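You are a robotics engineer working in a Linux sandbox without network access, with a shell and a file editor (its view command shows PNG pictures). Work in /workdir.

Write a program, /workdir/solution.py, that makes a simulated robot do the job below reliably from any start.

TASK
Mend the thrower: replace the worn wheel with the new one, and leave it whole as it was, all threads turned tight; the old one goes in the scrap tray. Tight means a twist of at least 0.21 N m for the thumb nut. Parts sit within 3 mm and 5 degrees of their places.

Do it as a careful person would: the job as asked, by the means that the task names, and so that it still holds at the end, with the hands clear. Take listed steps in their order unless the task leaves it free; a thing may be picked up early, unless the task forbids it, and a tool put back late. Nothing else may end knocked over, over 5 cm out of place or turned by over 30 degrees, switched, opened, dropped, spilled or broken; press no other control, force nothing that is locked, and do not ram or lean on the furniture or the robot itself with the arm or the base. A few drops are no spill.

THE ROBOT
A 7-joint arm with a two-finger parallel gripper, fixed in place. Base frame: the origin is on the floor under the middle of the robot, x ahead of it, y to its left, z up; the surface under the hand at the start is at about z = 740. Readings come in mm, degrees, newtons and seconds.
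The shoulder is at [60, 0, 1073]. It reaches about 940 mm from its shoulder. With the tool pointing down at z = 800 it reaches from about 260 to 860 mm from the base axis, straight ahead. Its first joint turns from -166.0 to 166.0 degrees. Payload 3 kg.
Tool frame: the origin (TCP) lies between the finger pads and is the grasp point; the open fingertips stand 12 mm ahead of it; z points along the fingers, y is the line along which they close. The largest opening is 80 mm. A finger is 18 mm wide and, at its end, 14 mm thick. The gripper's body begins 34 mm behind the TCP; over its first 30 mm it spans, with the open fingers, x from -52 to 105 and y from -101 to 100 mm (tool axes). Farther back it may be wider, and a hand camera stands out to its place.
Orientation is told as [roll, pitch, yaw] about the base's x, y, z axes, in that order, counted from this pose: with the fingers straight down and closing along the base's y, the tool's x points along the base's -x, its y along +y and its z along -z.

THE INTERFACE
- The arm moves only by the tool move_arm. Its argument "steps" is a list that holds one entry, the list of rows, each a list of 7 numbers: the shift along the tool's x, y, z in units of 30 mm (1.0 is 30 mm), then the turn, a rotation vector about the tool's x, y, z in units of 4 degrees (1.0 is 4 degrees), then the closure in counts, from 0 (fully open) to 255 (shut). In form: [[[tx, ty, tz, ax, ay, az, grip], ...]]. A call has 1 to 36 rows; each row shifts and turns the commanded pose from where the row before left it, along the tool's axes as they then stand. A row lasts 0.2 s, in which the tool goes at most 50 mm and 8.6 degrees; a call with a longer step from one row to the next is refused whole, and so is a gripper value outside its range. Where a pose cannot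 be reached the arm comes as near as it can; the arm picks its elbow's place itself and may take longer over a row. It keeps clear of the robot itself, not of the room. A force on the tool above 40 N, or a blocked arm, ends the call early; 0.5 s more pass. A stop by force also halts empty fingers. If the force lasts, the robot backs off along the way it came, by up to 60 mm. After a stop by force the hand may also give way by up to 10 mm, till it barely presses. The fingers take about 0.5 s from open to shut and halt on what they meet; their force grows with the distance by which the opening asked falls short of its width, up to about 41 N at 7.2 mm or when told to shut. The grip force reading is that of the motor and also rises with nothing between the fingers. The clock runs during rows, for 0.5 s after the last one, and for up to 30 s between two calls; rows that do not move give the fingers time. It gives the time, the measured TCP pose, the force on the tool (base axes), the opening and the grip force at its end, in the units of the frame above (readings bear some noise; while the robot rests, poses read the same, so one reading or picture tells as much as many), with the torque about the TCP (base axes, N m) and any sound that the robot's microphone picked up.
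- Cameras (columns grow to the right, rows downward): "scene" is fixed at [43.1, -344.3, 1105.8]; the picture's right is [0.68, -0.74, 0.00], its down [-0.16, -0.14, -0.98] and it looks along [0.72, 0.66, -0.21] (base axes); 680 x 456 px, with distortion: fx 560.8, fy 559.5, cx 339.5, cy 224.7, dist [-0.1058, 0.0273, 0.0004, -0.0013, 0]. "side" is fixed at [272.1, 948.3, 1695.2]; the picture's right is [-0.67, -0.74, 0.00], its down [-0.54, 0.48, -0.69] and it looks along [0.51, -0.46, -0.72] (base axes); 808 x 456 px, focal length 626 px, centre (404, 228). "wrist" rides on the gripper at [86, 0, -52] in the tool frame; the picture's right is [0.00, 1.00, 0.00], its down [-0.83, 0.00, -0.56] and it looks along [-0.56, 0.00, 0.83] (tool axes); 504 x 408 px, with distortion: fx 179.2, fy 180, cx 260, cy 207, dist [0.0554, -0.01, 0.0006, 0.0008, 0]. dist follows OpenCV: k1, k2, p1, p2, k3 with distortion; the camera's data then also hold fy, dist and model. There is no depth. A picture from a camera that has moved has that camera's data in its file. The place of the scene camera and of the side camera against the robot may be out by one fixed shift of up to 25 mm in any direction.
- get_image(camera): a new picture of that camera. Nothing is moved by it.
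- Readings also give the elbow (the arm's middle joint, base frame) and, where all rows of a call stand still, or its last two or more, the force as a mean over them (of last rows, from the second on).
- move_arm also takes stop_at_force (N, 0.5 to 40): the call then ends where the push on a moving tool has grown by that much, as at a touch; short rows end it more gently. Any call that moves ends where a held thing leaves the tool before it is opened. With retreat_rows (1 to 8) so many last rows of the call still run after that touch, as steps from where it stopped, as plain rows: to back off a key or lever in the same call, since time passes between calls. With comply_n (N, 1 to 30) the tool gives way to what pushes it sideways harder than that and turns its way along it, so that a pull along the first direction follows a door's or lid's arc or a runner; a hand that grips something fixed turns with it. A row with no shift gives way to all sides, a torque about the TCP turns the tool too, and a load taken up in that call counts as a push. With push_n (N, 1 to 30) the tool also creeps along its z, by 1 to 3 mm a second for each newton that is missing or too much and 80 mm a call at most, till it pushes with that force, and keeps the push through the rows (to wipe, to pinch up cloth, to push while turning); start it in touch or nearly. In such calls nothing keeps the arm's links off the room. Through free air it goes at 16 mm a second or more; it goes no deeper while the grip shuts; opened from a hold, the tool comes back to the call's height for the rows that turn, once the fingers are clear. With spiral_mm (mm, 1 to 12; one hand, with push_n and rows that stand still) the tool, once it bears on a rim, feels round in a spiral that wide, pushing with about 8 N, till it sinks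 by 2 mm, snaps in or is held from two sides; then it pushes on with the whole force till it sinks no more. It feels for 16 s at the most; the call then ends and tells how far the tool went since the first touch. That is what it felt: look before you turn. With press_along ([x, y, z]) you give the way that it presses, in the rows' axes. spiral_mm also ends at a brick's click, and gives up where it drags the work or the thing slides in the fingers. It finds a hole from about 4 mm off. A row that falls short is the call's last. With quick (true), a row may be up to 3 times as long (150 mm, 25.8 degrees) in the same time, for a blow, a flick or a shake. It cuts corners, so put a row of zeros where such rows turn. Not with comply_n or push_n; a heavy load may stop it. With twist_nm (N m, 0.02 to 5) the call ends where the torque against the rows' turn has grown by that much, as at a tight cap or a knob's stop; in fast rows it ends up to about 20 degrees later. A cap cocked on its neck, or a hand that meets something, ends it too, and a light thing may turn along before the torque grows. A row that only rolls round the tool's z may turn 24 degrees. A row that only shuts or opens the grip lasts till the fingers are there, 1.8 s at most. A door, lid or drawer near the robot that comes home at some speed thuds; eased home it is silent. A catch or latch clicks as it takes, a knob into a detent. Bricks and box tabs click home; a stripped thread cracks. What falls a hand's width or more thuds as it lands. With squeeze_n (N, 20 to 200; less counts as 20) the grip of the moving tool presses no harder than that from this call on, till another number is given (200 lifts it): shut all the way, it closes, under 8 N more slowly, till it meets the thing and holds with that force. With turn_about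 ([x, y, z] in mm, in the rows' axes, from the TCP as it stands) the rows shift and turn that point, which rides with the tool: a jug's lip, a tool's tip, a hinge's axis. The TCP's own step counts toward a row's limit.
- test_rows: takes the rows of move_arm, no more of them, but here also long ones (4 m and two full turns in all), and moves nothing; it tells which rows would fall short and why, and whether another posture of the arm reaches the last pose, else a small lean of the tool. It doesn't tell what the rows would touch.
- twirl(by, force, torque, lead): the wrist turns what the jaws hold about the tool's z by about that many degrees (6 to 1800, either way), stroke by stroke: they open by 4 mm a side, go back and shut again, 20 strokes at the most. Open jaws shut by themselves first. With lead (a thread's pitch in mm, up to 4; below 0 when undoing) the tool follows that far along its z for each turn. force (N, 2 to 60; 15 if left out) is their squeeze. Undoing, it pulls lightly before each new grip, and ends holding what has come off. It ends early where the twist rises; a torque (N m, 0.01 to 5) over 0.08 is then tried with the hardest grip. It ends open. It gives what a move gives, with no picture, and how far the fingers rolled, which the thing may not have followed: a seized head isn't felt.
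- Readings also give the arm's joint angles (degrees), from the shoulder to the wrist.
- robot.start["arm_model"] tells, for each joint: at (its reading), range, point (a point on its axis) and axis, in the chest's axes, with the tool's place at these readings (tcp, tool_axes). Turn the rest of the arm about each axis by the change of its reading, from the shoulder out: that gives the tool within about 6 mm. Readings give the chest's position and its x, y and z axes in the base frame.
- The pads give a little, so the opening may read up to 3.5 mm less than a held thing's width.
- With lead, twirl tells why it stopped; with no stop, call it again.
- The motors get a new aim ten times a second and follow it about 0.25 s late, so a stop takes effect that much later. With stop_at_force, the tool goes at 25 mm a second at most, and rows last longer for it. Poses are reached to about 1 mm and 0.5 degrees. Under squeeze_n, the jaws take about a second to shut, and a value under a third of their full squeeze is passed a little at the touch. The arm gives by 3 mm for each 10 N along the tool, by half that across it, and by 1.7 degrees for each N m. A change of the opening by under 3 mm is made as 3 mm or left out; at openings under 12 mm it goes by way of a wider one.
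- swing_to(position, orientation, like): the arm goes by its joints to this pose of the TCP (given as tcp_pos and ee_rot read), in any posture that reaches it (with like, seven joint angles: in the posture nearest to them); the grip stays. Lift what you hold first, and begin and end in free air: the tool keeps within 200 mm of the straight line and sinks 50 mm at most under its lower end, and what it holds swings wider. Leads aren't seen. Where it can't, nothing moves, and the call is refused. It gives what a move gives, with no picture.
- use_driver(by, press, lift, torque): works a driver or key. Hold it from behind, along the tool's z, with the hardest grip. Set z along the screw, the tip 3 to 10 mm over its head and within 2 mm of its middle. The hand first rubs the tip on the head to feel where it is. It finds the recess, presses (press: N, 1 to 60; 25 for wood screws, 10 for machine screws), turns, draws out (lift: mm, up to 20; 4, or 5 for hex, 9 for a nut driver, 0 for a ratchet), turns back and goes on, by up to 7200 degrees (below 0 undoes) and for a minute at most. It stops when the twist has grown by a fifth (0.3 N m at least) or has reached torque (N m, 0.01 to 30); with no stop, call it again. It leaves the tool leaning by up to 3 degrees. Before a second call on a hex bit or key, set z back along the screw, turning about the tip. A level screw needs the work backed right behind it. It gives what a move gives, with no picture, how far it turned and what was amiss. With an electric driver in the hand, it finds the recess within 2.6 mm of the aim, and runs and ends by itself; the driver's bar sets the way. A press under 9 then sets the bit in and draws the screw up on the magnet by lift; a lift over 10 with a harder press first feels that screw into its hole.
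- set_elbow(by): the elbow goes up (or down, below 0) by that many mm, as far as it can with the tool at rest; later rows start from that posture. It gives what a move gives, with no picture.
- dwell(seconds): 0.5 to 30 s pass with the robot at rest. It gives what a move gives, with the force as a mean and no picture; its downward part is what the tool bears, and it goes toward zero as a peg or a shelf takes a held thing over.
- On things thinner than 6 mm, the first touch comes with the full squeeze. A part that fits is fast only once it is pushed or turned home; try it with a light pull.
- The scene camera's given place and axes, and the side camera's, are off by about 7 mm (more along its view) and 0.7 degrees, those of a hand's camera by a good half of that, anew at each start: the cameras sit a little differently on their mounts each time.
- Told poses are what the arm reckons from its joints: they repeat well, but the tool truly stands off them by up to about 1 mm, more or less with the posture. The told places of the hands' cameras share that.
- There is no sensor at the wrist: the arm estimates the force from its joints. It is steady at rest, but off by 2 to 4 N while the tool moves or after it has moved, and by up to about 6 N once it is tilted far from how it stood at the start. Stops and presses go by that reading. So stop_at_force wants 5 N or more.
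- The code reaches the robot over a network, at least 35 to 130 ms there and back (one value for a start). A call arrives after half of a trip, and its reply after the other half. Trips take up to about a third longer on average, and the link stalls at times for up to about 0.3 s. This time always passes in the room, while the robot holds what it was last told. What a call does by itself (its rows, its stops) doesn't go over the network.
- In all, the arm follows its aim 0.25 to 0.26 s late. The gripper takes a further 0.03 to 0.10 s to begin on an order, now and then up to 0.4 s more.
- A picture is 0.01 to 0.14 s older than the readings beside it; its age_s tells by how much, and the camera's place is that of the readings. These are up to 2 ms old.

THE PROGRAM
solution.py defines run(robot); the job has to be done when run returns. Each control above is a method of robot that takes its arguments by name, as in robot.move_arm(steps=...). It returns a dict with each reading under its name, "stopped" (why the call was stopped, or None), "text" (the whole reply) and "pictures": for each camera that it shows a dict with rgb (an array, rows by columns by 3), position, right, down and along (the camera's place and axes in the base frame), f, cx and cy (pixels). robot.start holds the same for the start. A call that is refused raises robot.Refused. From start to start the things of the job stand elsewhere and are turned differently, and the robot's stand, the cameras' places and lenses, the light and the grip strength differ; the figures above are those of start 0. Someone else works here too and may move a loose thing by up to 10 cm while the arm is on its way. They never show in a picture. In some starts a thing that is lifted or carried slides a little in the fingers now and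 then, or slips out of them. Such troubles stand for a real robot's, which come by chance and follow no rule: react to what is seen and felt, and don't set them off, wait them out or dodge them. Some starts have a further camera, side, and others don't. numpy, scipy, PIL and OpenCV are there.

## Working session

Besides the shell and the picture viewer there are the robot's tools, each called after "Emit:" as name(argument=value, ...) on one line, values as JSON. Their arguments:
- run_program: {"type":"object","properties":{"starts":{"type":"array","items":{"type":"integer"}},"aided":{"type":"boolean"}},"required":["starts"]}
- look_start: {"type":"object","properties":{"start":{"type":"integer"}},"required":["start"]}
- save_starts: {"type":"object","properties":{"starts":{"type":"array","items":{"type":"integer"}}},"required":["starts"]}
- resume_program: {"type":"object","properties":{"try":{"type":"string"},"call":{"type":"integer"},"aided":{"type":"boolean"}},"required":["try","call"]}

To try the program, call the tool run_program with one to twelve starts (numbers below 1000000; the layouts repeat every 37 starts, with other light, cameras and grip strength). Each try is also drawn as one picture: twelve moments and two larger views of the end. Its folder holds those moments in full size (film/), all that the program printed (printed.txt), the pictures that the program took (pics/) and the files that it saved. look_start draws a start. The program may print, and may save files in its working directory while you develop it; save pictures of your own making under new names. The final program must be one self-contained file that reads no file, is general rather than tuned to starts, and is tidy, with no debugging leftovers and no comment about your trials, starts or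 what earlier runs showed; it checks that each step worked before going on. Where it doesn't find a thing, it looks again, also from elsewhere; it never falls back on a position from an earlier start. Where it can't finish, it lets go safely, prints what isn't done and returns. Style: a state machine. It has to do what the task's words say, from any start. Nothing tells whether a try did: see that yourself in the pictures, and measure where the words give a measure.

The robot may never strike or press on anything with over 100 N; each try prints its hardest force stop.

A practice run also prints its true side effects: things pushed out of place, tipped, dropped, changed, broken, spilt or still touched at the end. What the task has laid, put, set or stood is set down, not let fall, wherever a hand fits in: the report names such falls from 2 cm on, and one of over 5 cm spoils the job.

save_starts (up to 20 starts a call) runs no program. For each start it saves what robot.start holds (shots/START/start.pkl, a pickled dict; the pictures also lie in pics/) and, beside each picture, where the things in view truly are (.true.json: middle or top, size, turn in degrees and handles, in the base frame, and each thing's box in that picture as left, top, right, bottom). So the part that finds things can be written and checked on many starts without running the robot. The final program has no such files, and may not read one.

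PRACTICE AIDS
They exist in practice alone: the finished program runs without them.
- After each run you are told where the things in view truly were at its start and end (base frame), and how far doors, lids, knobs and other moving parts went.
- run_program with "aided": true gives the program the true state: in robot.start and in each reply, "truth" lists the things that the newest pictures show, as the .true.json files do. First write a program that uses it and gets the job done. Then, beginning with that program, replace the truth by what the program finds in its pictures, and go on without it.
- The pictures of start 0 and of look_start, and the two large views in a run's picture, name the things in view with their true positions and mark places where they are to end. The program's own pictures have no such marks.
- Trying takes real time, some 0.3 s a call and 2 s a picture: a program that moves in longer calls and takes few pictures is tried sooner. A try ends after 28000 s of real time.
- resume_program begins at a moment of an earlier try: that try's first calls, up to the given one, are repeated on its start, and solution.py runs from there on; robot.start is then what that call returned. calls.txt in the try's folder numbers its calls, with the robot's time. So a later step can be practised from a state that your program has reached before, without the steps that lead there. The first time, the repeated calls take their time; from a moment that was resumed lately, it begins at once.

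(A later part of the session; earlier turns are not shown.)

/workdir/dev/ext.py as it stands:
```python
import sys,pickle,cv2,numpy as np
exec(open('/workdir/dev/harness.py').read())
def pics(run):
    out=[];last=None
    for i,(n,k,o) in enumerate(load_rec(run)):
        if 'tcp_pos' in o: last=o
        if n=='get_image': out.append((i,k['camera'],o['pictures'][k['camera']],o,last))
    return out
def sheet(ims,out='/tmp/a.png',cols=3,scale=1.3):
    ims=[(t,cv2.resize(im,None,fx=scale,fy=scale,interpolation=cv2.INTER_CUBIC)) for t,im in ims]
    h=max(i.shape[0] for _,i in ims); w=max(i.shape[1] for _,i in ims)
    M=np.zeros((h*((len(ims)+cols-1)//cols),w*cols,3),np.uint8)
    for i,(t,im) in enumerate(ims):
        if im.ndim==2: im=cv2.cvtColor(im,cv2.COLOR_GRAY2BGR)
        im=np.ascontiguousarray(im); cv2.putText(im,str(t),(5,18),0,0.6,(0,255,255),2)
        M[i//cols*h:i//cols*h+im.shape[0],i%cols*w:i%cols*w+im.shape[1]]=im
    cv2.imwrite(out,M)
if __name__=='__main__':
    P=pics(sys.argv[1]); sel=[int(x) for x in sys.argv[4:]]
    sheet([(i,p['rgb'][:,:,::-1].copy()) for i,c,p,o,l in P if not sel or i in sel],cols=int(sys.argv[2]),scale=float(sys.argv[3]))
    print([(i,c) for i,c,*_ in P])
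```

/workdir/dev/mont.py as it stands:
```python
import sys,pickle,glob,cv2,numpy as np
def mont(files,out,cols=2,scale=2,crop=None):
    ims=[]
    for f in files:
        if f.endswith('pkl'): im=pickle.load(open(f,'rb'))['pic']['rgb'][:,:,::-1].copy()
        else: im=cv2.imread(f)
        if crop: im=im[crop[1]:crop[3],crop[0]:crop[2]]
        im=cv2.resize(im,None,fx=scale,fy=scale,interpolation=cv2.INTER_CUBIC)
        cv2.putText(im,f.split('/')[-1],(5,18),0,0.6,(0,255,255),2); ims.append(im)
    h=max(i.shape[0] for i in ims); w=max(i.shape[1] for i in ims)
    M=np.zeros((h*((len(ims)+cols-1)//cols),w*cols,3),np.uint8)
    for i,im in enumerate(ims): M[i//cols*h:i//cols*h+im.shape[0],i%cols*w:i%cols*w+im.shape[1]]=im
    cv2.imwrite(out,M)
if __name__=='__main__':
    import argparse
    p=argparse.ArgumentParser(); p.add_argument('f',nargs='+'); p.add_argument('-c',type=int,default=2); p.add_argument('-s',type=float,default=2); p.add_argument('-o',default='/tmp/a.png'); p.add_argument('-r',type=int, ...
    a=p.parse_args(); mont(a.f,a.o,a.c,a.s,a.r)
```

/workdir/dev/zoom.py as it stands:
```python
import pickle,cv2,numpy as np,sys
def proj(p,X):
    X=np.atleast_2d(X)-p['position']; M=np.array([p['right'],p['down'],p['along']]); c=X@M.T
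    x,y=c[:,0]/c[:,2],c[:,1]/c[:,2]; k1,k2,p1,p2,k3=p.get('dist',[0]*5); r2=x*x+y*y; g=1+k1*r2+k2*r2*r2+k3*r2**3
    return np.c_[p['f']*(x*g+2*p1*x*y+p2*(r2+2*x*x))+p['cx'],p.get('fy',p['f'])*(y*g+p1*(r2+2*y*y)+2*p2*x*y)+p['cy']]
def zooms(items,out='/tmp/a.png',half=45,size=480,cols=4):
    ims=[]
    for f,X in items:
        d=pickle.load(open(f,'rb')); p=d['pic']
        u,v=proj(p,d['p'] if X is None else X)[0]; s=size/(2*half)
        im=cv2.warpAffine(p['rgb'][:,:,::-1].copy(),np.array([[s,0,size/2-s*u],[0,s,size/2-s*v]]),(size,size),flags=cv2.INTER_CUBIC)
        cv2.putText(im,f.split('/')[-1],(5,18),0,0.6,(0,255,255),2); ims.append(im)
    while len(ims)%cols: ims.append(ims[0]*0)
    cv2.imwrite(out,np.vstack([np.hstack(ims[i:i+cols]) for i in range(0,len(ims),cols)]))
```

```bash
cd /workdir/runs; sed -n 17,50p 014_start0/log.txt | cut -c1-150; for r in 011 012 013; do echo == $r; tail -n 45 ${r}_start2/printed.txt | cut -c1-170; done
```

```text
17 move 21.8 4 p 674.7 344.8 877.1 r 0.0 0.2 89.9 F 0.5 0.6 1.2 Mz -0.31 op 0.0 21.2  
18 move 23.8 10 p 675.0 344.8 867.0 r 0.1 0.2 89.9 F 0.5 -0.6 2.5 Mz -0.28 op 0.0 21.2 stop_at_force=7 stopped in row 7: the force on the tool changed
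19 move 25.0 3 p 674.8 345.1 925.6 r -0.3 -0.1 89.9 F -0.4 -0.1 0.0 Mz -0.34 op 43.5 0.1  
20 move 28.3 14 p 724.9 399.4 924.8 r 0.0 30.0 -169.8 F -1.1 0.1 -0.9 Mz -0.45 op 43.5 0.1  
21 move 29.7 4 p 780.1 472.7 911.6 r 0.1 29.9 -169.8 F 0.2 -0.6 -1.1 Mz -0.31 op 43.5 0.0  
22 get_image wrist 
23 move 32.1 6 p 781.0 471.9 872.9 r 0.0 30.0 -169.9 F 0.5 -1.1 -0.3 Mz -0.17 op 43.5 0.2 stop_at_force=10  
24 get_image wrist 
25 get_image side 
26 get_image scene 
27 test_rows  would fall short: row 9, 10, 11, 12 (row 9: joint 7 at its end (1 is at the shoulder); short by 0.0 mm and 8.0 degrees; no clear posture
28 test_rows  would fall short: row 5, 6, 7, 8, 9, 10, 11, 12 (row 5: the arm is stretched; short by 1.0 mm and 7.0 degrees; no clear posture reaches 
29 move 36.5 15 p 780.9 471.0 873.3 r 0.1 29.8 -123.6 F -2.6 -3.3 -6.3 Mz -0.29 op 28.3 40.7  
30 get_image wrist 
31 move 41.8 20 p 780.7 470.9 872.6 r 0.2 29.9 -123.8 F -1.5 -2.4 -5.4 Mz -0.28 op 28.1 41.0  
32 move 47.1 20 p 781.1 471.4 873.4 r -0.1 29.9 -123.5 F -1.1 -3.0 -7.6 Mz -0.43 op 28.3 41.2  
33 move 52.7 20 p 781.2 471.5 873.3 r 0.0 30.0 -123.8 F 0.1 -1.1 -8.6 Mz -0.45 op 28.1 41.2  
34 move 57.9 20 p 780.8 471.0 872.8 r -0.2 29.8 -123.8 F -2.6 -3.4 -6.6 Mz -0.49 op 28.1 41.0  
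35 move 63.2 20 p 780.5 470.8 873.8 r -0.1 29.8 -123.8 F -2.5 -3.6 -5.4 Mz -0.36 op 28.1 40.3  
36 get_image wrist 
37 move 68.5 20 p 780.7 471.0 874.0 r -0.1 29.8 -123.8 F -1.5 -3.5 -3.8 Mz -0.28 op 28.1 41.4  
38 move 73.8 20 p 780.8 471.3 874.3 r 0.0 29.8 -123.7 F -3.7 -4.0 -6.7 Mz -0.3 op 28.3 40.6  
39 move 78.9 20 p 780.9 471.3 873.8 r 0.1 29.9 -123.8 F -0.3 -0.9 -10.2 Mz -0.27 op 28.3 40.6  
40 move 84.1 20 p 780.6 470.8 874.3 r -0.2 29.9 -123.9 F -1.6 -2.5 -5.0 Mz -0.37 op 28.1 41.7  
41 move 89.3 20 p 781.2 471.6 874.8 r -0.2 30.0 -123.7 F 0.4 -2.4 -9.5 Mz -0.16 op 28.1 40.5  
42 get_image wrist 
43 move 94.8 20 p 781.2 471.5 875.2 r 0.0 30.0 -123.6 F -1.4 -5.0 -9.3 Mz -0.41 op 28.1 40.4  
44 move 100.2 20 p 781.0 471.3 874.9 r -0.2 29.9 -124.0 F -1.3 -1.6 -6.8 Mz -0.6 op 28.1 40.8  
45 move 105.5 20 p 781.3 471.7 875.9 r -0.3 29.9 -123.9 F -0.3 -2.3 -7.9 Mz -0.27 op 28.3 41.0  
46 move 110.7 20 p 781.2 471.7 876.3 r -0.1 29.8 -123.8 F -2.5 -4.4 -9.1 Mz -0.37 op 28.1 41.1  
47 move 115.9 20 p 780.8 470.9 875.9 r -0.2 30.0 -124.1 F -1.7 -4.6 -3.8 Mz -0.35 op 28.1 41.4  
48 get_image wrist 
49 move 121.2 20 p 781.1 471.7 876.5 r -0.2 29.9 -123.7 F -2.0 -4.3 -8.5 Mz -0.39 op 28.3 40.4  
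50 move 126.6 20 p 780.9 471.4 876.5 r -0.1 29.9 -123.7 F -0.3 -4.2 -7.2 Mz -0.32 op 28.1 40.6  
== 011
grip 741.2 680.9 328.1 872.2 r -0.4 -0.3 -80.2 F -2.7 -2.2 1.6 Mz 0.03 op 28.5 
    [('thumb nut', [681.0, 328.0, 867.0], 94.0, 0)]
[0.5, -0.3, -169.9] [0.28, -0.1, 0.11] 872.9 28.5 18.8 86.0 867.0 None
[0.4, -0.4, -179.7] [0.37, -0.11, 0.18] 873.0 28.5 18.7 82.0 867.0 None
[0.4, -0.4, 170.2] [-0.13, -0.14, 0.38] 873.0 28.9 19.1 80.0 867.0 None
[0.6, 0.1, 160.1] [-0.21, -0.22, 0.24] 873.0 28.5 18.5 80.0 867.0 None
[0.5, 0.1, 150.0] [0.13, -0.45, 0.25] 872.9 28.9 18.7 80.0 867.0 None
[0.5, 0.1, 140.4] [-0.05, -0.34, 0.19] 873.1 28.5 18.5 80.0 867.0 None
[0.5, 0.0, 130.1] [-0.17, -0.29, 0.24] 873.1 28.9 18.9 80.0 867.0 None
[0.6, 0.0, 120.3] [-0.03, -0.17, 0.3] 873.1 28.9 18.7 80.0 867.0 None
[0.3, 0.4, 110.3] [-0.02, -0.17, 0.19] 872.8 28.5 18.5 80.0 867.0 None
[0.5, 0.4, 100.2] [0.05, -0.34, 0.16] 872.9 28.5 18.4 79.0 867.0 None
[0.2, 0.1, 90.1] [0.01, -0.44, 0.12] 872.9 28.5 18.5 79.0 867.0 None
[0.0, 0.6, 80.0] [-0.08, -0.03, 0.22] 872.8 28.9 18.9 79.0 867.0 None
[0.0, 0.6, 70.2] [-0.11, -0.19, 0.2] 873.0 28.5 18.3 79.0 867.0 None
[-0.1, 0.2, 60.0] [0.21, -0.29, 0.12] 873.0 28.9 19.0 79.0 867.0 None
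[-0.1, 0.2, 50.3] [0.15, -0.13, 0.3] 873.1 28.5 18.3 79.0 867.0 None
[-0.1, 0.2, 40.2] [-0.02, -0.19, 0.25] 873.1 28.5 19.0 79.0 867.0 None
[-0.1, 0.2, 30.2] [-0.03, -0.16, 0.35] 873.2 28.9 19.1 79.0 867.0 None
[-0.1, 0.2, 20.1] [-0.1, -0.36, 0.16] 873.2 28.9 19.4 79.0 867.0 None
[-0.1, 0.2, 10.6] [-0.15, -0.15, 0.18] 873.2 28.9 19.1 79.0 867.0 None
[-0.4, 0.0, 0.0] [-0.06, -0.39, 0.21] 873.2 28.5 18.1 79.0 867.0 None
[-0.3, 0.0, -9.6] [-0.04, -0.25, 0.23] 873.2 28.9 18.8 79.0 867.0 None
[-0.3, 0.0, -19.8] [0.11, -0.26, 0.17] 873.2 28.5 18.2 79.0 867.0 None
[-0.3, 0.0, -29.8] [-0.09, -0.09, 0.36] 873.2 28.9 18.8 79.0 867.0 None
[-0.3, 0.0, -39.9] [0.01, -0.03, 0.24] 873.2 28.5 18.5 79.0 867.0 None
[-0.4, 0.0, -50.0] [-0.02, -0.1, 0.24] 873.2 28.9 18.7 78.0 867.0 None
[-0.5, -0.1, -59.8] [-0.03, -0.06, 0.31] 873.3 28.5 18.7 78.0 867.0 None
[-0.4, -0.2, -70.0] [0.11, 0.05, 0.13] 873.1 28.9 18.8 78.0 867.0 None
[-0.5, -0.3, -79.6] [-0.11, -0.13, 0.24] 873.1 28.9 19.0 78.0 867.0 None
== 012
grip 770.6 681.1 327.1 872.9 r -0.6 -0.3 -79.9 F -4.7 -3.4 3.0 Mz 0.19 op 28.5 
    [('thumb nut', [681.0, 328.0, 867.0], 78.0, 0)]
[0.5, -0.1, -169.8] [0.06, -0.29, 0.43] 872.8 28.5 24.5 76.0 867.0 None
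[0.5, 0.0, -179.9] [0.19, -0.31, 0.25] 872.9 28.5 25.1 74.0 867.0 None
[0.6, 0.1, 170.1] [0.03, -0.18, 0.35] 873.0 28.5 24.3 74.0 867.0 None
[0.5, -0.1, 160.0] [0.22, -0.23, 0.23] 872.8 28.5 24.7 74.0 867.0 None
[0.6, -0.1, 150.2] [0.13, -0.16, 0.34] 872.9 28.5 24.3 74.0 867.0 None
[0.7, 0.0, 140.2] [0.13, -0.25, 0.33] 872.8 28.5 24.9 74.0 867.0 None
[0.3, 0.1, 130.1] [0.07, -0.19, 0.35] 872.9 28.5 24.5 74.0 867.0 None
[0.5, 0.2, 119.8] [0.06, -0.45, 0.25] 873.0 28.5 24.4 74.0 867.0 None
[0.4, 0.2, 110.1] [-0.04, -0.21, 0.36] 873.0 28.5 25.1 73.0 867.0 None
[0.4, 0.2, 99.9] [0.07, -0.16, 0.31] 872.9 28.5 24.8 73.0 867.0 None
roll 786.8 681.5 326.4 873.1 r -0.2 -0.5 -70.5 F -2.7 -5.6 2.6 Mz 0.19 op 28.5 
    [('thumb nut', [681.0, 328.0, 867.0], 72.0, 0)]
grip 788.1 681.5 326.4 873.1 r -0.3 -0.6 -70.7 F -2.6 -5.5 4.3 Mz 0.08 op 28.1 
    [('thumb nut', [681.0, 328.0, 867.0], 72.0, 0)]
[0.5, -0.3, -169.3] [-0.04, -0.28, 0.5] 873.4 28.1 40.6 65.0 867.0 None
[0.6, -0.3, -179.6] [0.06, -0.15, 0.7] 873.2 28.1 41.0 65.0 867.0 None
[0.6, -0.2, 170.8] [0.17, -0.21, 0.71] 872.9 28.1 41.6 61.0 867.0 None
[0.6, -0.2, 160.3] [0.14, -0.13, 0.47] 872.9 28.1 41.3 61.0 867.0 None
[0.4, 0.1, 150.5] [0.03, -0.06, 0.7] 872.9 28.5 40.8 60.0 867.0 None
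[0.4, 0.2, 140.6] [0.41, -0.45, 0.7] 873.1 28.1 40.9 60.0 867.0 None
[0.5, 0.3, 130.5] [-0.11, -0.21, 0.68] 872.7 28.5 41.3 60.0 867.0 None
[0.5, 0.3, 120.7] [0.36, -0.71, 0.58] 872.9 28.1 41.3 60.0 867.0 None
[0.5, 0.3, 110.4] [0.17, -0.52, 0.46] 872.8 28.5 40.9 59.0 867.0 None
[0.5, 0.2, 100.6] [0.29, -0.06, 0.54] 872.7 28.1 41.4 59.0 867.0 None
roll 804.2 680.8 327.8 873.2 r -0.2 -0.5 -70.2 F -4.5 -3.1 3.0 Mz 0.55 op 28.1 
    [('thumb nut', [681.0, 328.0, 867.0], 58.0, 0)]
roll 805.2 679.6 329.4 873.1 r -0.5 0.0 -51.6 F -7.6 -1.5 1.7 Mz -0.51 op 28.1 
    [('thumb nut', [681.0, 328.0, 867.0], 64.0, 0)]
roll 806.3 679.5 328.6 873.3 r -0.6 0.2 -31.3 F -9.6 -5.0 4.2 Mz -0.27 op 28.1 
    [('thumb nut', [681.0, 328.0, 867.0], 83.0, 0)]
roll 807.3 678.9 328.3 873.2 r -0.6 0.4 -10.9 F -10.9 -6.1 3.7 Mz 0.05 op 28.1 
    [('thumb nut', [681.0, 328.0, 867.0], 104.0, 0)]
twirl 819.0 679.7 328.6 873.3 r -0.5 0.3 -35.7 F -0.3 -1.3 0.7 Mz 0.02 op 44.8 the twist at the wrist rose to the torque asked for ('fingers rolled', 21.0) ('strokes', 2)
['stops so far: 2, the hardest at 55 N', 'fingers rolled: 21.0', 'strokes: 2', 'stopped: the twist at the wrist rose to the torque asked for']
    [('thumb nut', [681.0, 328.0, 867.0], 81.0, 0)]
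== 013
go 545.7 602.7 344.0 862.9 r 0.2 -0.2 38.8 F -1.7 -0.9 1.8 Mz 0.17 op 55.5 stopped in row 5: the force on the tool changed by as much as was asked; the commanded pose now
    [('new wheel', [603.0, 344.0, 855.0], -81.0, 0)]
spiral 551.0 599.9 341.2 842.6 r 0.3 -0.3 38.8 F -0.5 -0.5 2.2 Mz 0.12 op 55.5 stopped in row 3: it sank and bears again, or is held from two sides; the commanded pose is
    [('new wheel', [600.0, 341.0, 835.0], -81.0, 0)]
go 552.2 599.7 341.1 842.6 r 0.3 -0.3 38.8 F -1.7 -1.0 2.9 Mz 0.11 op 55.5 stopped in row 3: the force on the tool changed by as much as was asked; the commanded pose now
    [('new wheel', [600.0, 341.0, 835.0], -81.0, 0)]
turn 554.8 600.2 342.2 838.2 r 0.7 -0.1 18.8 F 0.0 3.7 2.8 Mz 0.09 op 55.5 
    [('new wheel', [600.0, 343.0, 831.0], -101.0, 1)]
go 556.3 600.1 342.5 830.5 r 0.5 0.1 18.9 F -1.4 -0.2 0.6 Mz 0.05 op 55.5 stopped in row 4: the force on the tool changed by as much as was asked; the commanded pose now 
    [('new wheel', [600.0, 343.0, 823.0], -101.0, 1)]
grip 557.3 600.0 340.9 831.6 r 0.5 0.1 18.9 F -1.8 -1.9 1.7 Mz -0.03 op 69.6 
    [('new wheel', [600.0, 343.0, 809.0], -93.0, 0)]
go 571.7 601.4 343.8 852.0 r -0.1 -0.3 0.0 F -1.4 -0.9 2.3 Mz 0.06 op 22.9 stopped in row 6: the force on the tool changed by as much as was asked; the commanded pose now
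    [('brass spacer', [601.0, 344.0, 845.0], -90.0, 0)]
spiral 574.8 600.6 343.1 834.9 r 0.0 -0.1 0.0 F -1.1 -0.3 1.7 Mz -0.04 op 22.9 stopped in row 3: it sank and bears again, or is held from two sides; the commanded pose is
    [('brass spacer', [600.0, 343.0, 828.0], -90.0, 0)]
grip 576.3 600.7 343.0 835.0 r 0.0 -0.1 0.0 F -1.2 -0.9 2.3 Mz -0.05 op 42.2 
    [('brass spacer', [600.0, 343.0, 827.0], -90.0, 0)]
go 590.2 602.1 342.5 853.4 r 0.0 0.0 0.0 F -2.1 -1.1 -0.1 Mz 0.03 op 18.1 stopped in row 7: the force on the tool changed by as much as was asked; the commanded pose now 
    [('shaft cap', [602.0, 343.0, 847.0], -90.0, 0)]
spiral 593.9 600.7 342.5 845.6 r 0.2 -0.4 0.0 F -5.3 -1.9 5.5 Mz -0.02 op 18.1 stopped in row 3: it sank and bears again, or is held from two sides; the commanded pose is
    [('shaft cap', [600.0, 343.0, 839.0], -90.0, 0)]
grip 595.3 600.6 342.5 845.5 r 0.2 -0.4 0.0 F -1.6 -0.5 1.5 Mz -0.02 op 42.2 
    [('shaft cap', [600.0, 343.0, 839.0], -90.0, 0)]
grip 603.1 452.3 128.5 824.7 r 0.0 0.1 89.8 F -2.5 -0.5 4.2 Mz -0.04 op 15.2 
go 610.3 613.8 402.2 889.2 r 0.0 0.1 89.8 F -2.7 1.6 -0.4 Mz 0.12 op 15.2 
go 612.4 613.6 402.5 880.4 r -0.6 0.1 89.7 F -2.0 -1.2 -0.6 Mz 0.07 op 15.2 stopped in row 8: the force on the tool changed by as much as was asked; the commanded pose no
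    [('blue hood', [629.0, 403.0, 844.0], -90.0, 1)]
spiral 619.1 611.9 401.1 874.6 r -2.8 -2.1 88.4 F -2.2 -1.1 -1.3 Mz -0.01 op 15.2 stopped in row 3: it sank and bears again, or is held from two sides; the commanded pose
    [('blue hood', [628.0, 403.0, 839.0], -92.0, 4)]
grip 620.0 611.9 401.2 874.6 r -2.9 -2.1 88.4 F -1.3 -0.7 -0.1 Mz -0.03 op 45.1 
    []
go 635.2 683.4 329.5 880.6 r -0.1 -0.2 0.2 F -1.1 -0.9 1.1 Mz 0.04 op 28.9 stopped in row 8: the force on the tool changed by as much as was asked; the commanded pose now
    [('thumb nut', [683.0, 329.0, 877.0], 88.0, 0)]
spiral 642.6 680.9 327.7 876.7 r 0.0 -0.5 0.0 F 0.3 0.0 1.1 Mz 0.07 op 28.9 stopped in row 3: it sank and bears again, or is held from two sides; the commanded pose is no
    [('thumb nut', [681.0, 328.0, 873.0], 88.0, 0)]
pull 643.6 680.9 327.7 882.4 r 0.0 -0.5 0.0 F -0.2 -1.1 0.4 Mz 0.06 op 28.9 
```

```bash
cd /workdir/dev; cat e9.py | head -60; cat > /tmp/l.py <<'E'
import json,glob,numpy as np
for s in range(37):
    T={}
    for f in glob.glob(f'/workdir/shots/{s}/pics/*.true.json'):
        for t in json.load(open(f))['things']: T[t['name']]=t
    h=T['blue hood']; a=np.radians(h['yaw']+90); R=np.array([[np.cos(a),-np.sin(a)],[np.sin(a),np.cos(a)]]); c=np.array(h['centre'][:2])
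    w=np.array(T['new wheel']['centre'][:2]); t=np.array(T['thrower scrap']['top'][:2]); d=lambda p:int(np.hypot(p[0]-60,p[1]))
    print(s,c,h['yaw']+90,'far',d(c+R@(56,72)),'near',d(c+R@(56,-72)),'wheel',((w-c)@R).round(),d(w),'tray',((t-c)@R).round(),T['thrower scrap']['yaw']-h['yaw'],d(t),[k for k in T if k not in('blue hood','new wheel','thrower scrap','thumb nut','drive wheel','brass spacer','worn wheel','shaft cap')])
E
python /tmp/l.py
```

```text
def pick(a,x,y,z,op,yaw=0,sq=200):
    a.go([a.p[0],a.p[1],910]); a.g=counts(op); a.go([x,y,910],att(yaw)); a.go([x,y,z+25]); a.go([x,y,z],step=6); a.g=255; a.r.move_arm(steps=[[[0,0,0,0,0,0,255]]],squeeze_n=sq); a.go([x,y,910])
def spiral(a,name,push=10,mm=4):
    o=a.take(a.r.move_arm(steps=[[[0,0,0,0,0,0,a.g]]*3],push_n=push,spiral_mm=mm),'spiral'); a.snap('sp',show=name)
def run(robot):
    a=A(robot); a.g=0
    a.go([624,135,910],att(90)); a.go([624,135,910],att(174))
    pick(a,624,135,763,80,174)
    a.go([600,343,910],att(90));a.go([600,343,910],att(39)); a.go([602.5,344,870])
    a.go([602.5,344,812],step=3,stop_at_force=6); a.snap('in',show='new wheel')
    spiral(a,'new wheel')
    a.go([a.p[0],a.p[1],812],step=3,stop_at_force=6); a.snap('in',show='new wheel')
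    if a.p[2]>820:
        o=a.take(a.r.move_arm(steps=[[[0,0,0,0,0,.5,a.g]]*10],push_n=6),'turn'); a.snap('in',show='new wheel')
        a.go([a.p[0],a.p[1],812],step=3,stop_at_force=6); a.snap('in',show='new wheel')
    a.grip(70); a.go([600,343,870]); a.snap('on',show='new wheel')
    pick(a,481,540,753,42,0,200); 
    a.go([600,343,910]); a.go([601,345,862])
    a.go([601,345,830],step=3,stop_at_force=6); a.snap('in',show='brass spacer')
    spiral(a,'brass spacer')
    a.grip(42); a.go([600,343,870]); a.snap('on',show='brass spacer')
    pick(a,480,471,753.5,36,0,200); 
    a.go([600,343,910]); a.go([602,342,862])
    a.go([602,342,840],step=2,stop_at_force=6); a.snap('in',show='shaft cap')
    spiral(a,'shaft cap',30)
    a.grip(42); a.go([600,343,870]); a.snap('on',show='shaft cap')
    a.go([600,343,930]); a.go([452,129,930],att(90)); a.go([452,129,826],step=15); a.grip(0); a.go([452,129,960]); 
    a.go([613,401.5,960]); 
    a.go([613,401.5,890],step=6,stop_at_force=6)
    a.go([613,401.5,860],step=2,stop_at_force=6); a.snap('in',show='blue hood')
    spiral(a,'blue hood')
    a.grip(45); a.go([612,400,920]); a.snap('on',show='blue hood')
    pick(a,480,329,756,50,0,200)
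    a.go([681,328,910]); a.go([683,329,890])
    a.go([683,329,868],step=2,stop_at_force=6); a.snap('in',show='thumb nut')
    spiral(a,'thumb nut',8)
    a.go(a.cp+[0,0,5],tag='pull'); a.snap('side','side'); a.snap('scene','scene')
0 [725. 400.] 0.0 far 861 near 792 wheel [  25. -276.] 701 tray [  90. -420.] 0.0 755 []
1 [265. 689.] 45.0 far 803 near 739 wheel [ 142. -186.] 789 tray [  91. -420.] 0.0 726 []
2 [625. 400.] 0.0 far 780 near 702 wheel [  -1. -265.] 579 tray [  90. -420.] 0.0 655 []
3 [625. 500.] 0.0 far 844 near 754 wheel [ 151. -149.] 797 tray [  19. -213.] 1.0 650 []
4 [625. 500.] 0.0 far 844 near 754 wheel [  41. -217.] 668 tray [  90. -420.] 0.0 659 []
5 [625. 400.] 0.0 far 780 near 702 wheel [ 105. -200.] 699 tray [  90. -420.] 0.0 655 []
6 [725. 400.] 0.0 far 861 near 792 wheel [  58. -206.] 748 tray [ -68. -250.] 10.0 615 ['scrap tray']
7 [675. 400.] 0.0 far 820 near 746 wheel [ -62. -338.] 556 tray [  90. -198.] -77.0 733 []
8 [625. 500.] 0.0 far 844 near 754 wheel [ -48. -221.] 587 tray [  90. -420.] 0.0 659 []
9 [675. 400.] 0.0 far 820 near 746 wheel [ -31. -305.] 591 tray [  90. -420.] 0.0 705 []
10 [625. 500.] 0.0 far 844 near 754 wheel [-139. -250.] 493 tray [ 106. -191.] 205.0 738 []
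11 [625. 350.] 0.0 far 750 near 680 wheel [-150. -289.] 419 tray [  69. -202.] 172.0 651 ['scrap tray']
12 [625. 400.] 0.0 far 780 near 702 wheel [ -89. -218.] 509 tray [  90. -420.] 0.0 655 []
13 [675. 300.] 0.0 far 767 near 708 wheel [-105. -269.] 510 tray [  90. -420.] 0.0 715 []
14 [725. 350.] 0.0 far 835 near 772 wheel [ -31. -321.] 634 tray [  90. -420.] 0.0 758 []
15 [625. 350.] 0.0 far 750 near 680 wheel [  18. -256.] 590 tray [  90. -420.] 0.0 658 []
16 [625. 300.] 0.0 far 723 near 661 wheel [ 120. -276.] 685 tray [  90. -420.] 0.0 665 []
17 [725. 300.] 0.0 far 811 near 756 wheel [  35. -286.] 700 tray [  90. -420.] 0.0 764 []
18 [625. 300.] 0.0 far 723 near 661 wheel [  87. -169.] 665 tray [ -41. -338.] 236.0 525 ['scrap tray']
19 [625. 350.] 0.0 far 750 near 680 wheel [243. -87.] 849 tray [  90. -420.] 0.0 658 []
20 [625. 400.] 0.0 far 780 near 702 wheel [   1. -212.] 596 tray [  90. -420.] 0.0 655 []
21 [725. 300.] 0.0 far 811 near 756 wheel [ -78. -226.] 591 tray [ 101. -216.] -87.0 770 []
22 [625. 400.] 0.0 far 780 near 702 wheel [ -58. -254.] 527 tray [ 108. -201.] -61.0 701 []
23 [675. 300.] 0.0 far 767 near 708 wheel [-141. -285.] 474 tray [  93. -209.] 55.0 713 []
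24 [625. 450.] 0.0 far 811 near 726 wheel [ -13. -272.] 579 tray [  90. -420.] 0.0 655 []
25 [675. 400.] 0.0 far 820 near 746 wheel [-227. -184.] 444 tray [  75. -258.] 236.0 704 []
26 [625. 300.] 0.0 far 723 near 661 wheel [  26. -217.] 596 tray [  90. -420.] 0.0 665 ['scrap tray']
27 [725. 350.] 0.0 far 835 near 772 wheel [-117. -124.] 592 tray [ -35. -271.] 41.0 634 []
28 [675. 450.] 0.0 far 850 near 770 wheel [-169. -240.] 492 tray [ -24. -307.] 2.0 608 []
29 [477. 548.] 45.0 far 756 near 738 wheel [ -44. -348.] 687 tray [  87. -203.] 167.0 777 []
30 [625. 450.] 0.0 far 811 near 726 wheel [-226. -136.] 462 tray [ -88. -271.] 112.0 509 []
31 [725. 350.] 0.0 far 835 near 772 wheel [-153. -239.] 523 tray [  16. -322.] 127.0 681 []
32 [625. 500.] 0.0 far 844 near 754 wheel [  95. -259.] 702 tray [  90. -420.] 0.0 659 []
33 [625. 400.] 0.0 far 780 near 702 wheel [-221. -142.] 430 tray [  90. -420.] 0.0 655 []
34 [194. 689.] 45.0 far 789 near 713 wheel [-134. -325.] 452 tray [  91. -420.] 0.0 673 []
35 [675. 350.] 0.0 far 792 near 726 wheel [ -64. -259.] 558 tray [ 105. -197.] -16.0 736 []
36 [725. 400.] 0.0 far 861 near 792 wheel [ 117. -170.] 815 tray [  90. -420.] 0.0 755 []
```

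```bash
cd /workdir/dev; cat > /tmp/c.py <<'E'
import sys; sys.path.insert(0,'/workdir/dev')
from ext import *
from zoom import proj
import json,glob
import matplotlib; matplotlib.use('Agg')
E
python /tmp/c.py; cat > /tmp/c.py <<'E'
import sys; sys.path.insert(0,'/workdir/dev')
from ext import *
from zoom import proj
import json,glob
def hue(rgb):
    l=np.log(cv2.GaussianBlur(rgb.astype(np.float32),(0,0),0.7)+10); return l[...,0]-l[...,1],l[...,1]-l[...,2]
def hist(rgb):
    a,b=hue(rgb); H,_,_=np.histogram2d(-b.ravel(),a.ravel(),bins=240,range=[[-1.6,0.8],[-1.0,1.4]])
    im=cv2.applyColorMap(np.clip(np.log1p(H)*45,0,255).astype(np.uint8),cv2.COLORMAP_JET)
    for v in np.arange(-1,1.6,.5):
        cv2.line(im,(int((v+1)*100),0),(int((v+1)*100),240),(128,128,128) if v else (255,255,255)); cv2.line(im,(0,int((1.6-v)*100)),(240,int((1.6-v)*100)),(128,128,128) if v else (255,255,255))
    return im
ims=[]
for s in range(37):
    st=pickle.load(open(f'/workdir/shots/{s}/start.pkl','rb')); p=st['pictures']['wrist']
    a,b=hue(p['rgb']); m=(a>.2)&(b>.12)&(a<.65)&(b<.65)
    print(s,'wood %.2f %.2f sd %.3f %.3f'%(np.median(a[m]),np.median(b[m]),a[m].std(),b[m].std()),np.median(p['rgb'][m],0),'palm %.2f %.2f'%(np.median(a[385:,150:350]),np.median(b[385:,150:350])))
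    if s<12: ims.append((s,hist(p['rgb'])))
for f in ['006_start2/010_spdown','006_start2/000_cap','006_start2/015_tray']:
    ims.append((f[11:],hist(pickle.load(open(f'/workdir/runs/{f}.pkl','rb'))['pic']['rgb'])))
sheet(ims,cols=5,scale=1.5)
E
python /tmp/c.py
```

```text
0 wood 0.31 0.21 sd 0.023 0.026 [140. 101.  80.] palm -0.03 -0.09
1 wood 0.40 0.29 sd 0.034 0.033 [169. 110.  80.] palm 0.01 0.04
2 wood 0.27 0.25 sd 0.023 0.028 [130.  97.  73.] palm -0.07 -0.05
3 wood 0.26 0.21 sd 0.022 0.036 [159. 120.  96.] palm -0.07 -0.07
4 wood 0.28 0.20 sd 0.023 0.039 [141. 104.  83.] palm -0.06 -0.10
5 wood 0.33 0.26 sd 0.023 0.025 [167. 118.  89.] palm 0.01 -0.04
6 wood 0.36 0.31 sd 0.031 0.034 [175. 119.  84.] palm -0.02 0.05
7 wood 0.31 0.26 sd 0.025 0.030 [172. 123.  92.] palm -0.07 -0.00
8 wood 0.33 0.28 sd 0.029 0.040 [161. 113.  83.] palm -0.01 -0.03
9 wood 0.26 0.24 sd 0.025 0.031 [140. 106.  81.] palm -0.07 -0.05
10 wood 0.27 0.23 sd 0.028 0.032 [140. 104.  80.] palm -0.06 -0.07
11 wood 0.28 0.23 sd 0.023 0.029 [148. 109.  85.] palm -0.04 -0.07
12 wood 0.29 0.24 sd 0.024 0.030 [132.  96.  74.] palm -0.08 -0.02
13 wood 0.31 0.22 sd 0.023 0.028 [150. 107.  84.] palm -0.03 -0.07
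14 wood 0.32 0.27 sd 0.031 0.038 [154. 108.  80.] palm -0.01 -0.02
15 wood 0.27 0.22 sd 0.022 0.026 [143. 107.  83.] palm -0.06 -0.07
16 wood 0.32 0.24 sd 0.022 0.025 [147. 104.  80.] palm -0.01 -0.06
17 wood 0.30 0.24 sd 0.029 0.032 [173. 126.  97.] palm -0.04 -0.05
18 wood 0.30 0.22 sd 0.020 0.024 [145. 105.  82.] palm -0.03 -0.07
19 wood 0.29 0.26 sd 0.021 0.025 [151. 110.  83.] palm -0.04 -0.04
20 wood 0.50 0.39 sd 0.068 0.061 [176. 103.  66.] palm 0.11 0.13
21 wood 0.31 0.21 sd 0.021 0.026 [142. 101.  80.] palm -0.03 -0.08
22 wood 0.27 0.21 sd 0.020 0.026 [190. 143. 114.] palm -0.03 -0.04
23 wood 0.28 0.23 sd 0.022 0.031 [157. 116.  90.] palm -0.05 -0.07
24 wood 0.26 0.18 sd 0.021 0.027 [134. 101.  83.] palm -0.07 -0.10
25 wood 0.28 0.28 sd 0.029 0.033 [171. 127.  94.] palm -0.04 -0.04
26 wood 0.26 0.22 sd 0.020 0.025 [178. 135. 106.] palm -0.04 -0.06
27 wood 0.32 0.26 sd 0.028 0.043 [145. 103.  77.] palm -0.01 -0.03
28 wood 0.33 0.28 sd 0.028 0.034 [150. 105.  77.] palm -0.01 -0.03
29 wood 0.31 0.26 sd 0.026 0.028 [153. 110.  83.] palm -0.03 -0.03
30 wood 0.28 0.23 sd 0.026 0.039 [164. 121.  93.] palm -0.04 -0.05
31 wood 0.29 0.22 sd 0.027 0.037 [153. 112.  88.] palm -0.05 -0.07
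32 wood 0.25 0.19 sd 0.019 0.035 [176. 135. 110.] palm -0.05 -0.07
33 wood 0.31 0.27 sd 0.026 0.042 [115.  82.  60.] palm -0.04 -0.04
34 wood 0.31 0.30 sd 0.026 0.030 [179. 128.  92.] palm -0.01 -0.01
35 wood 0.40 0.32 sd 0.034 0.036 [169. 110.  77.] palm 0.07 0.01
36 wood 0.35 0.21 sd 0.023 0.032 [143.  98.  78.] palm 0.01 -0.09Traceback (most recent call last):
  File "/tmp/c.py", line 5, in <module>
    import matplotlib; matplotlib.use('Agg')
    ^^^^^^^^^^^^^^^^^
ModuleNotFoundError: No module named 'matplotlib'
```

View /tmp/a.png

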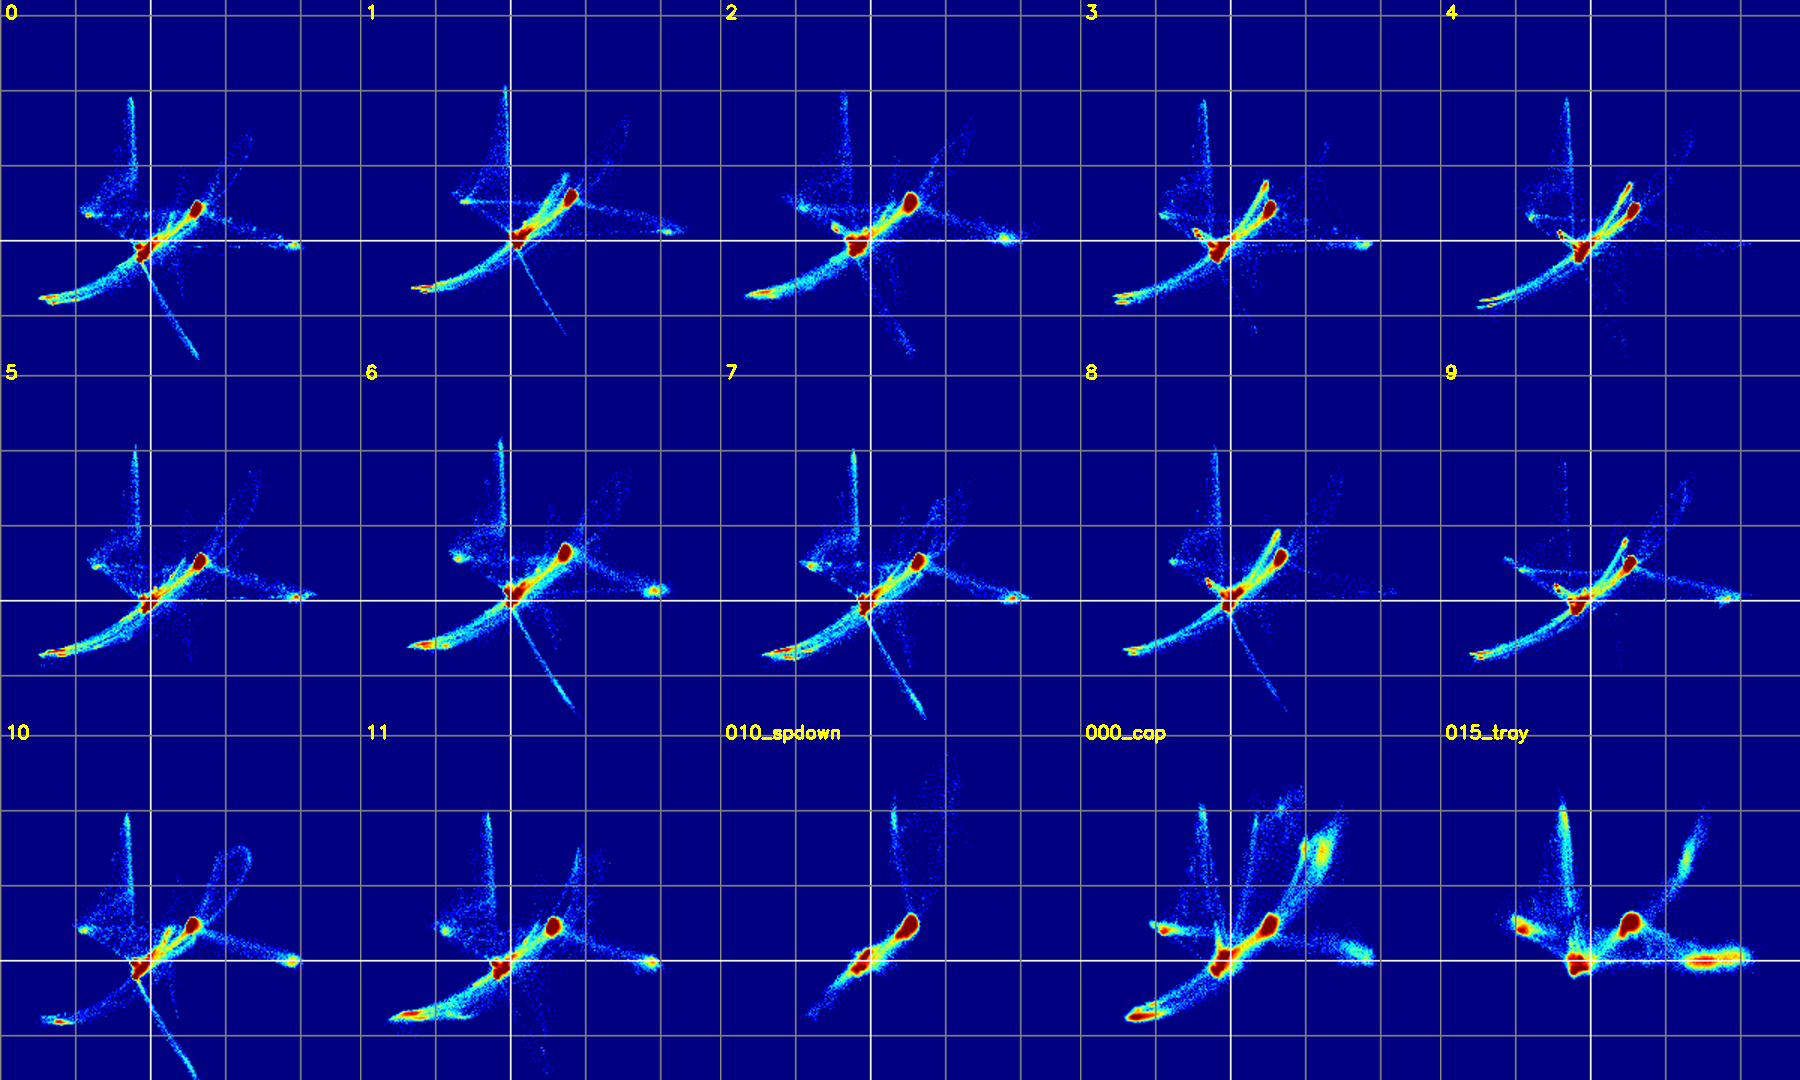

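View /tmp/b.png

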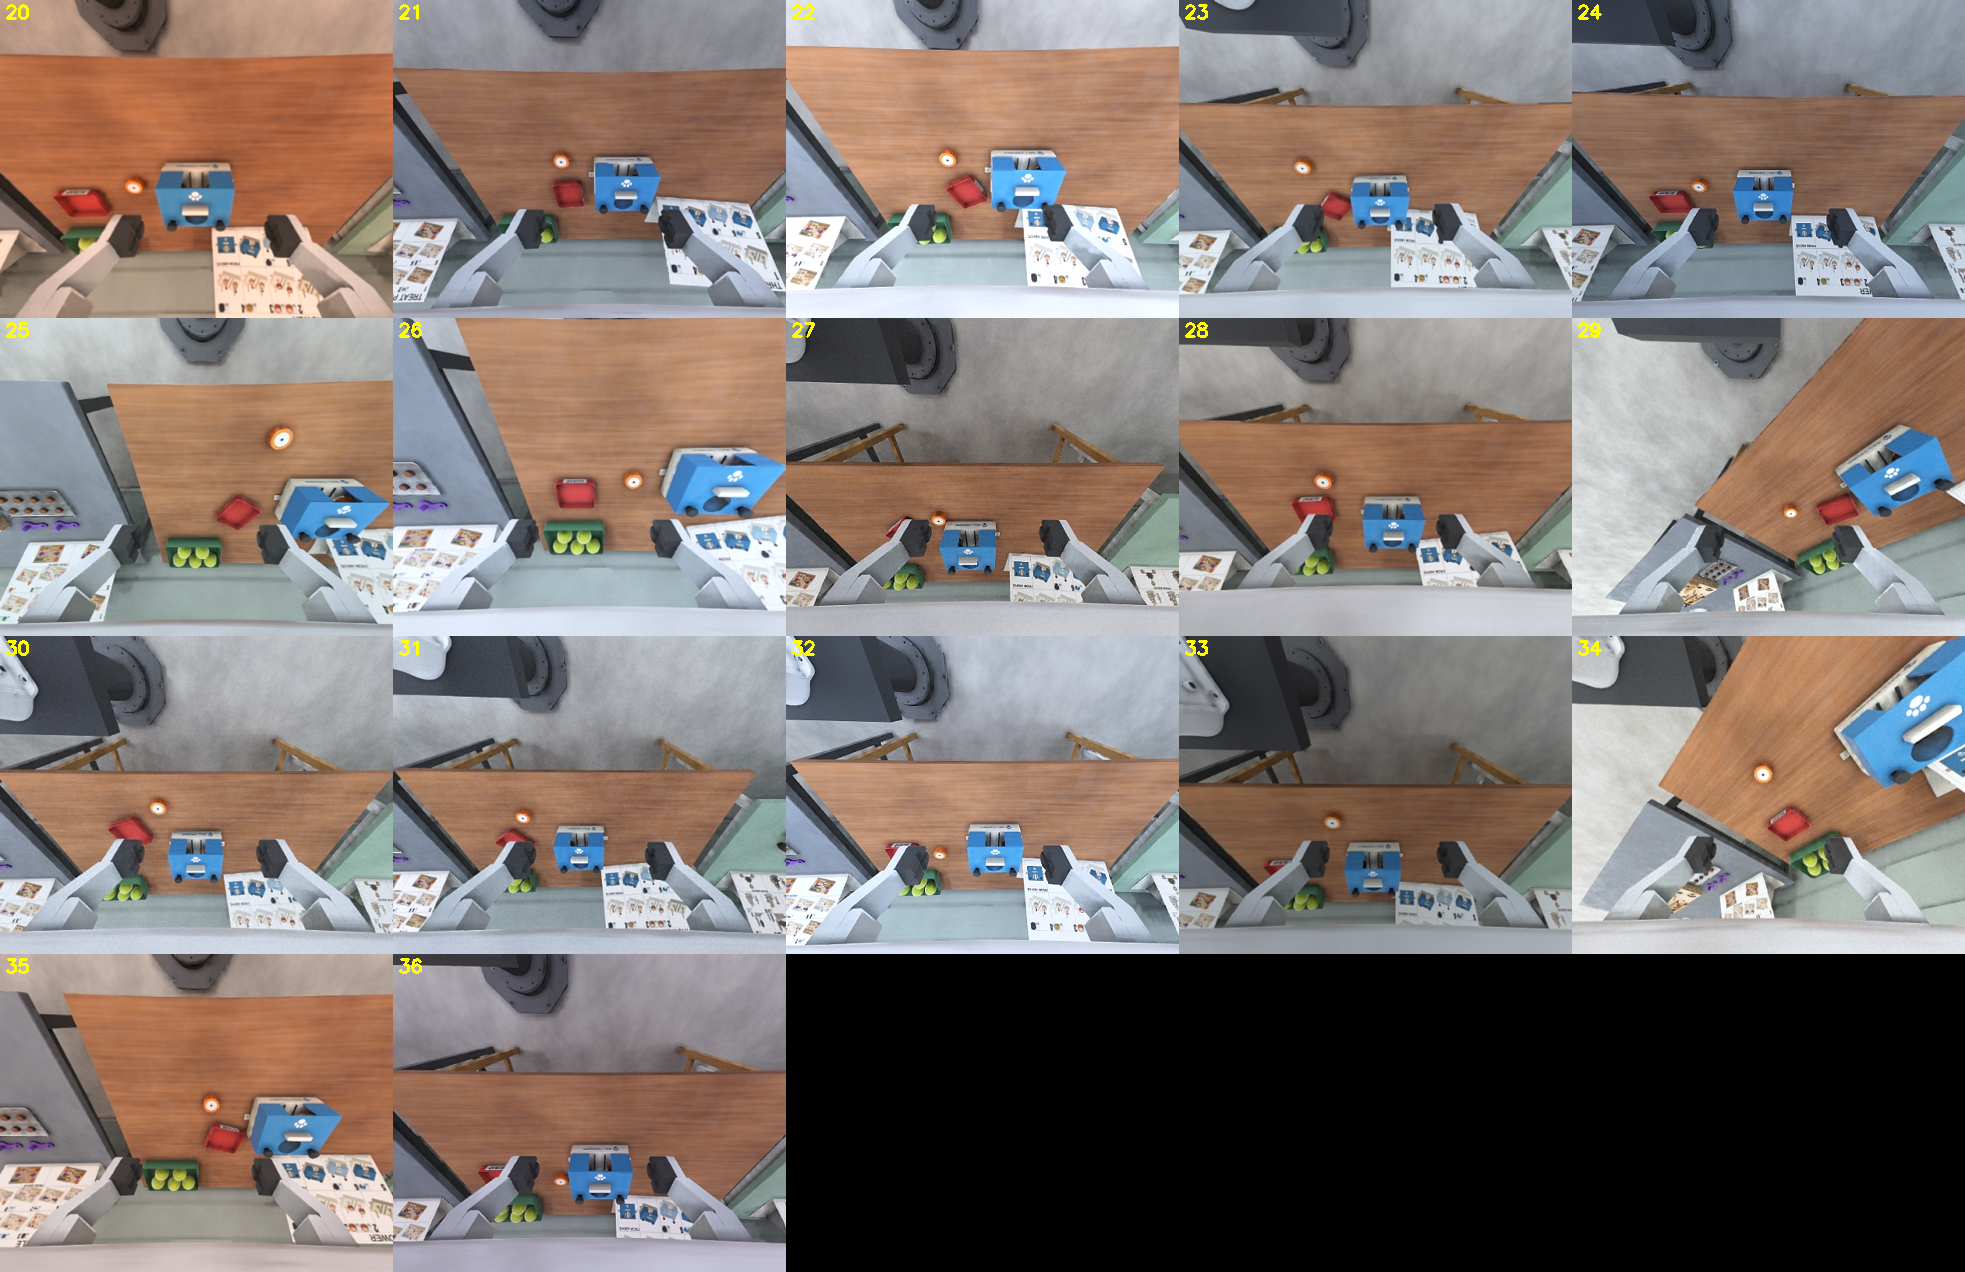

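```bash
cd /workdir/runs; python ../dev/mont.py 004_start2/00[0-7]*.pkl 005_start2/00[0-2]*.pkl 005_start2/00[5-8]*.pkl 007_start2/00[0-4]*.pkl  -c 4 -s 1.0 -o /tmp/c.png
```

```text
(no output)
```

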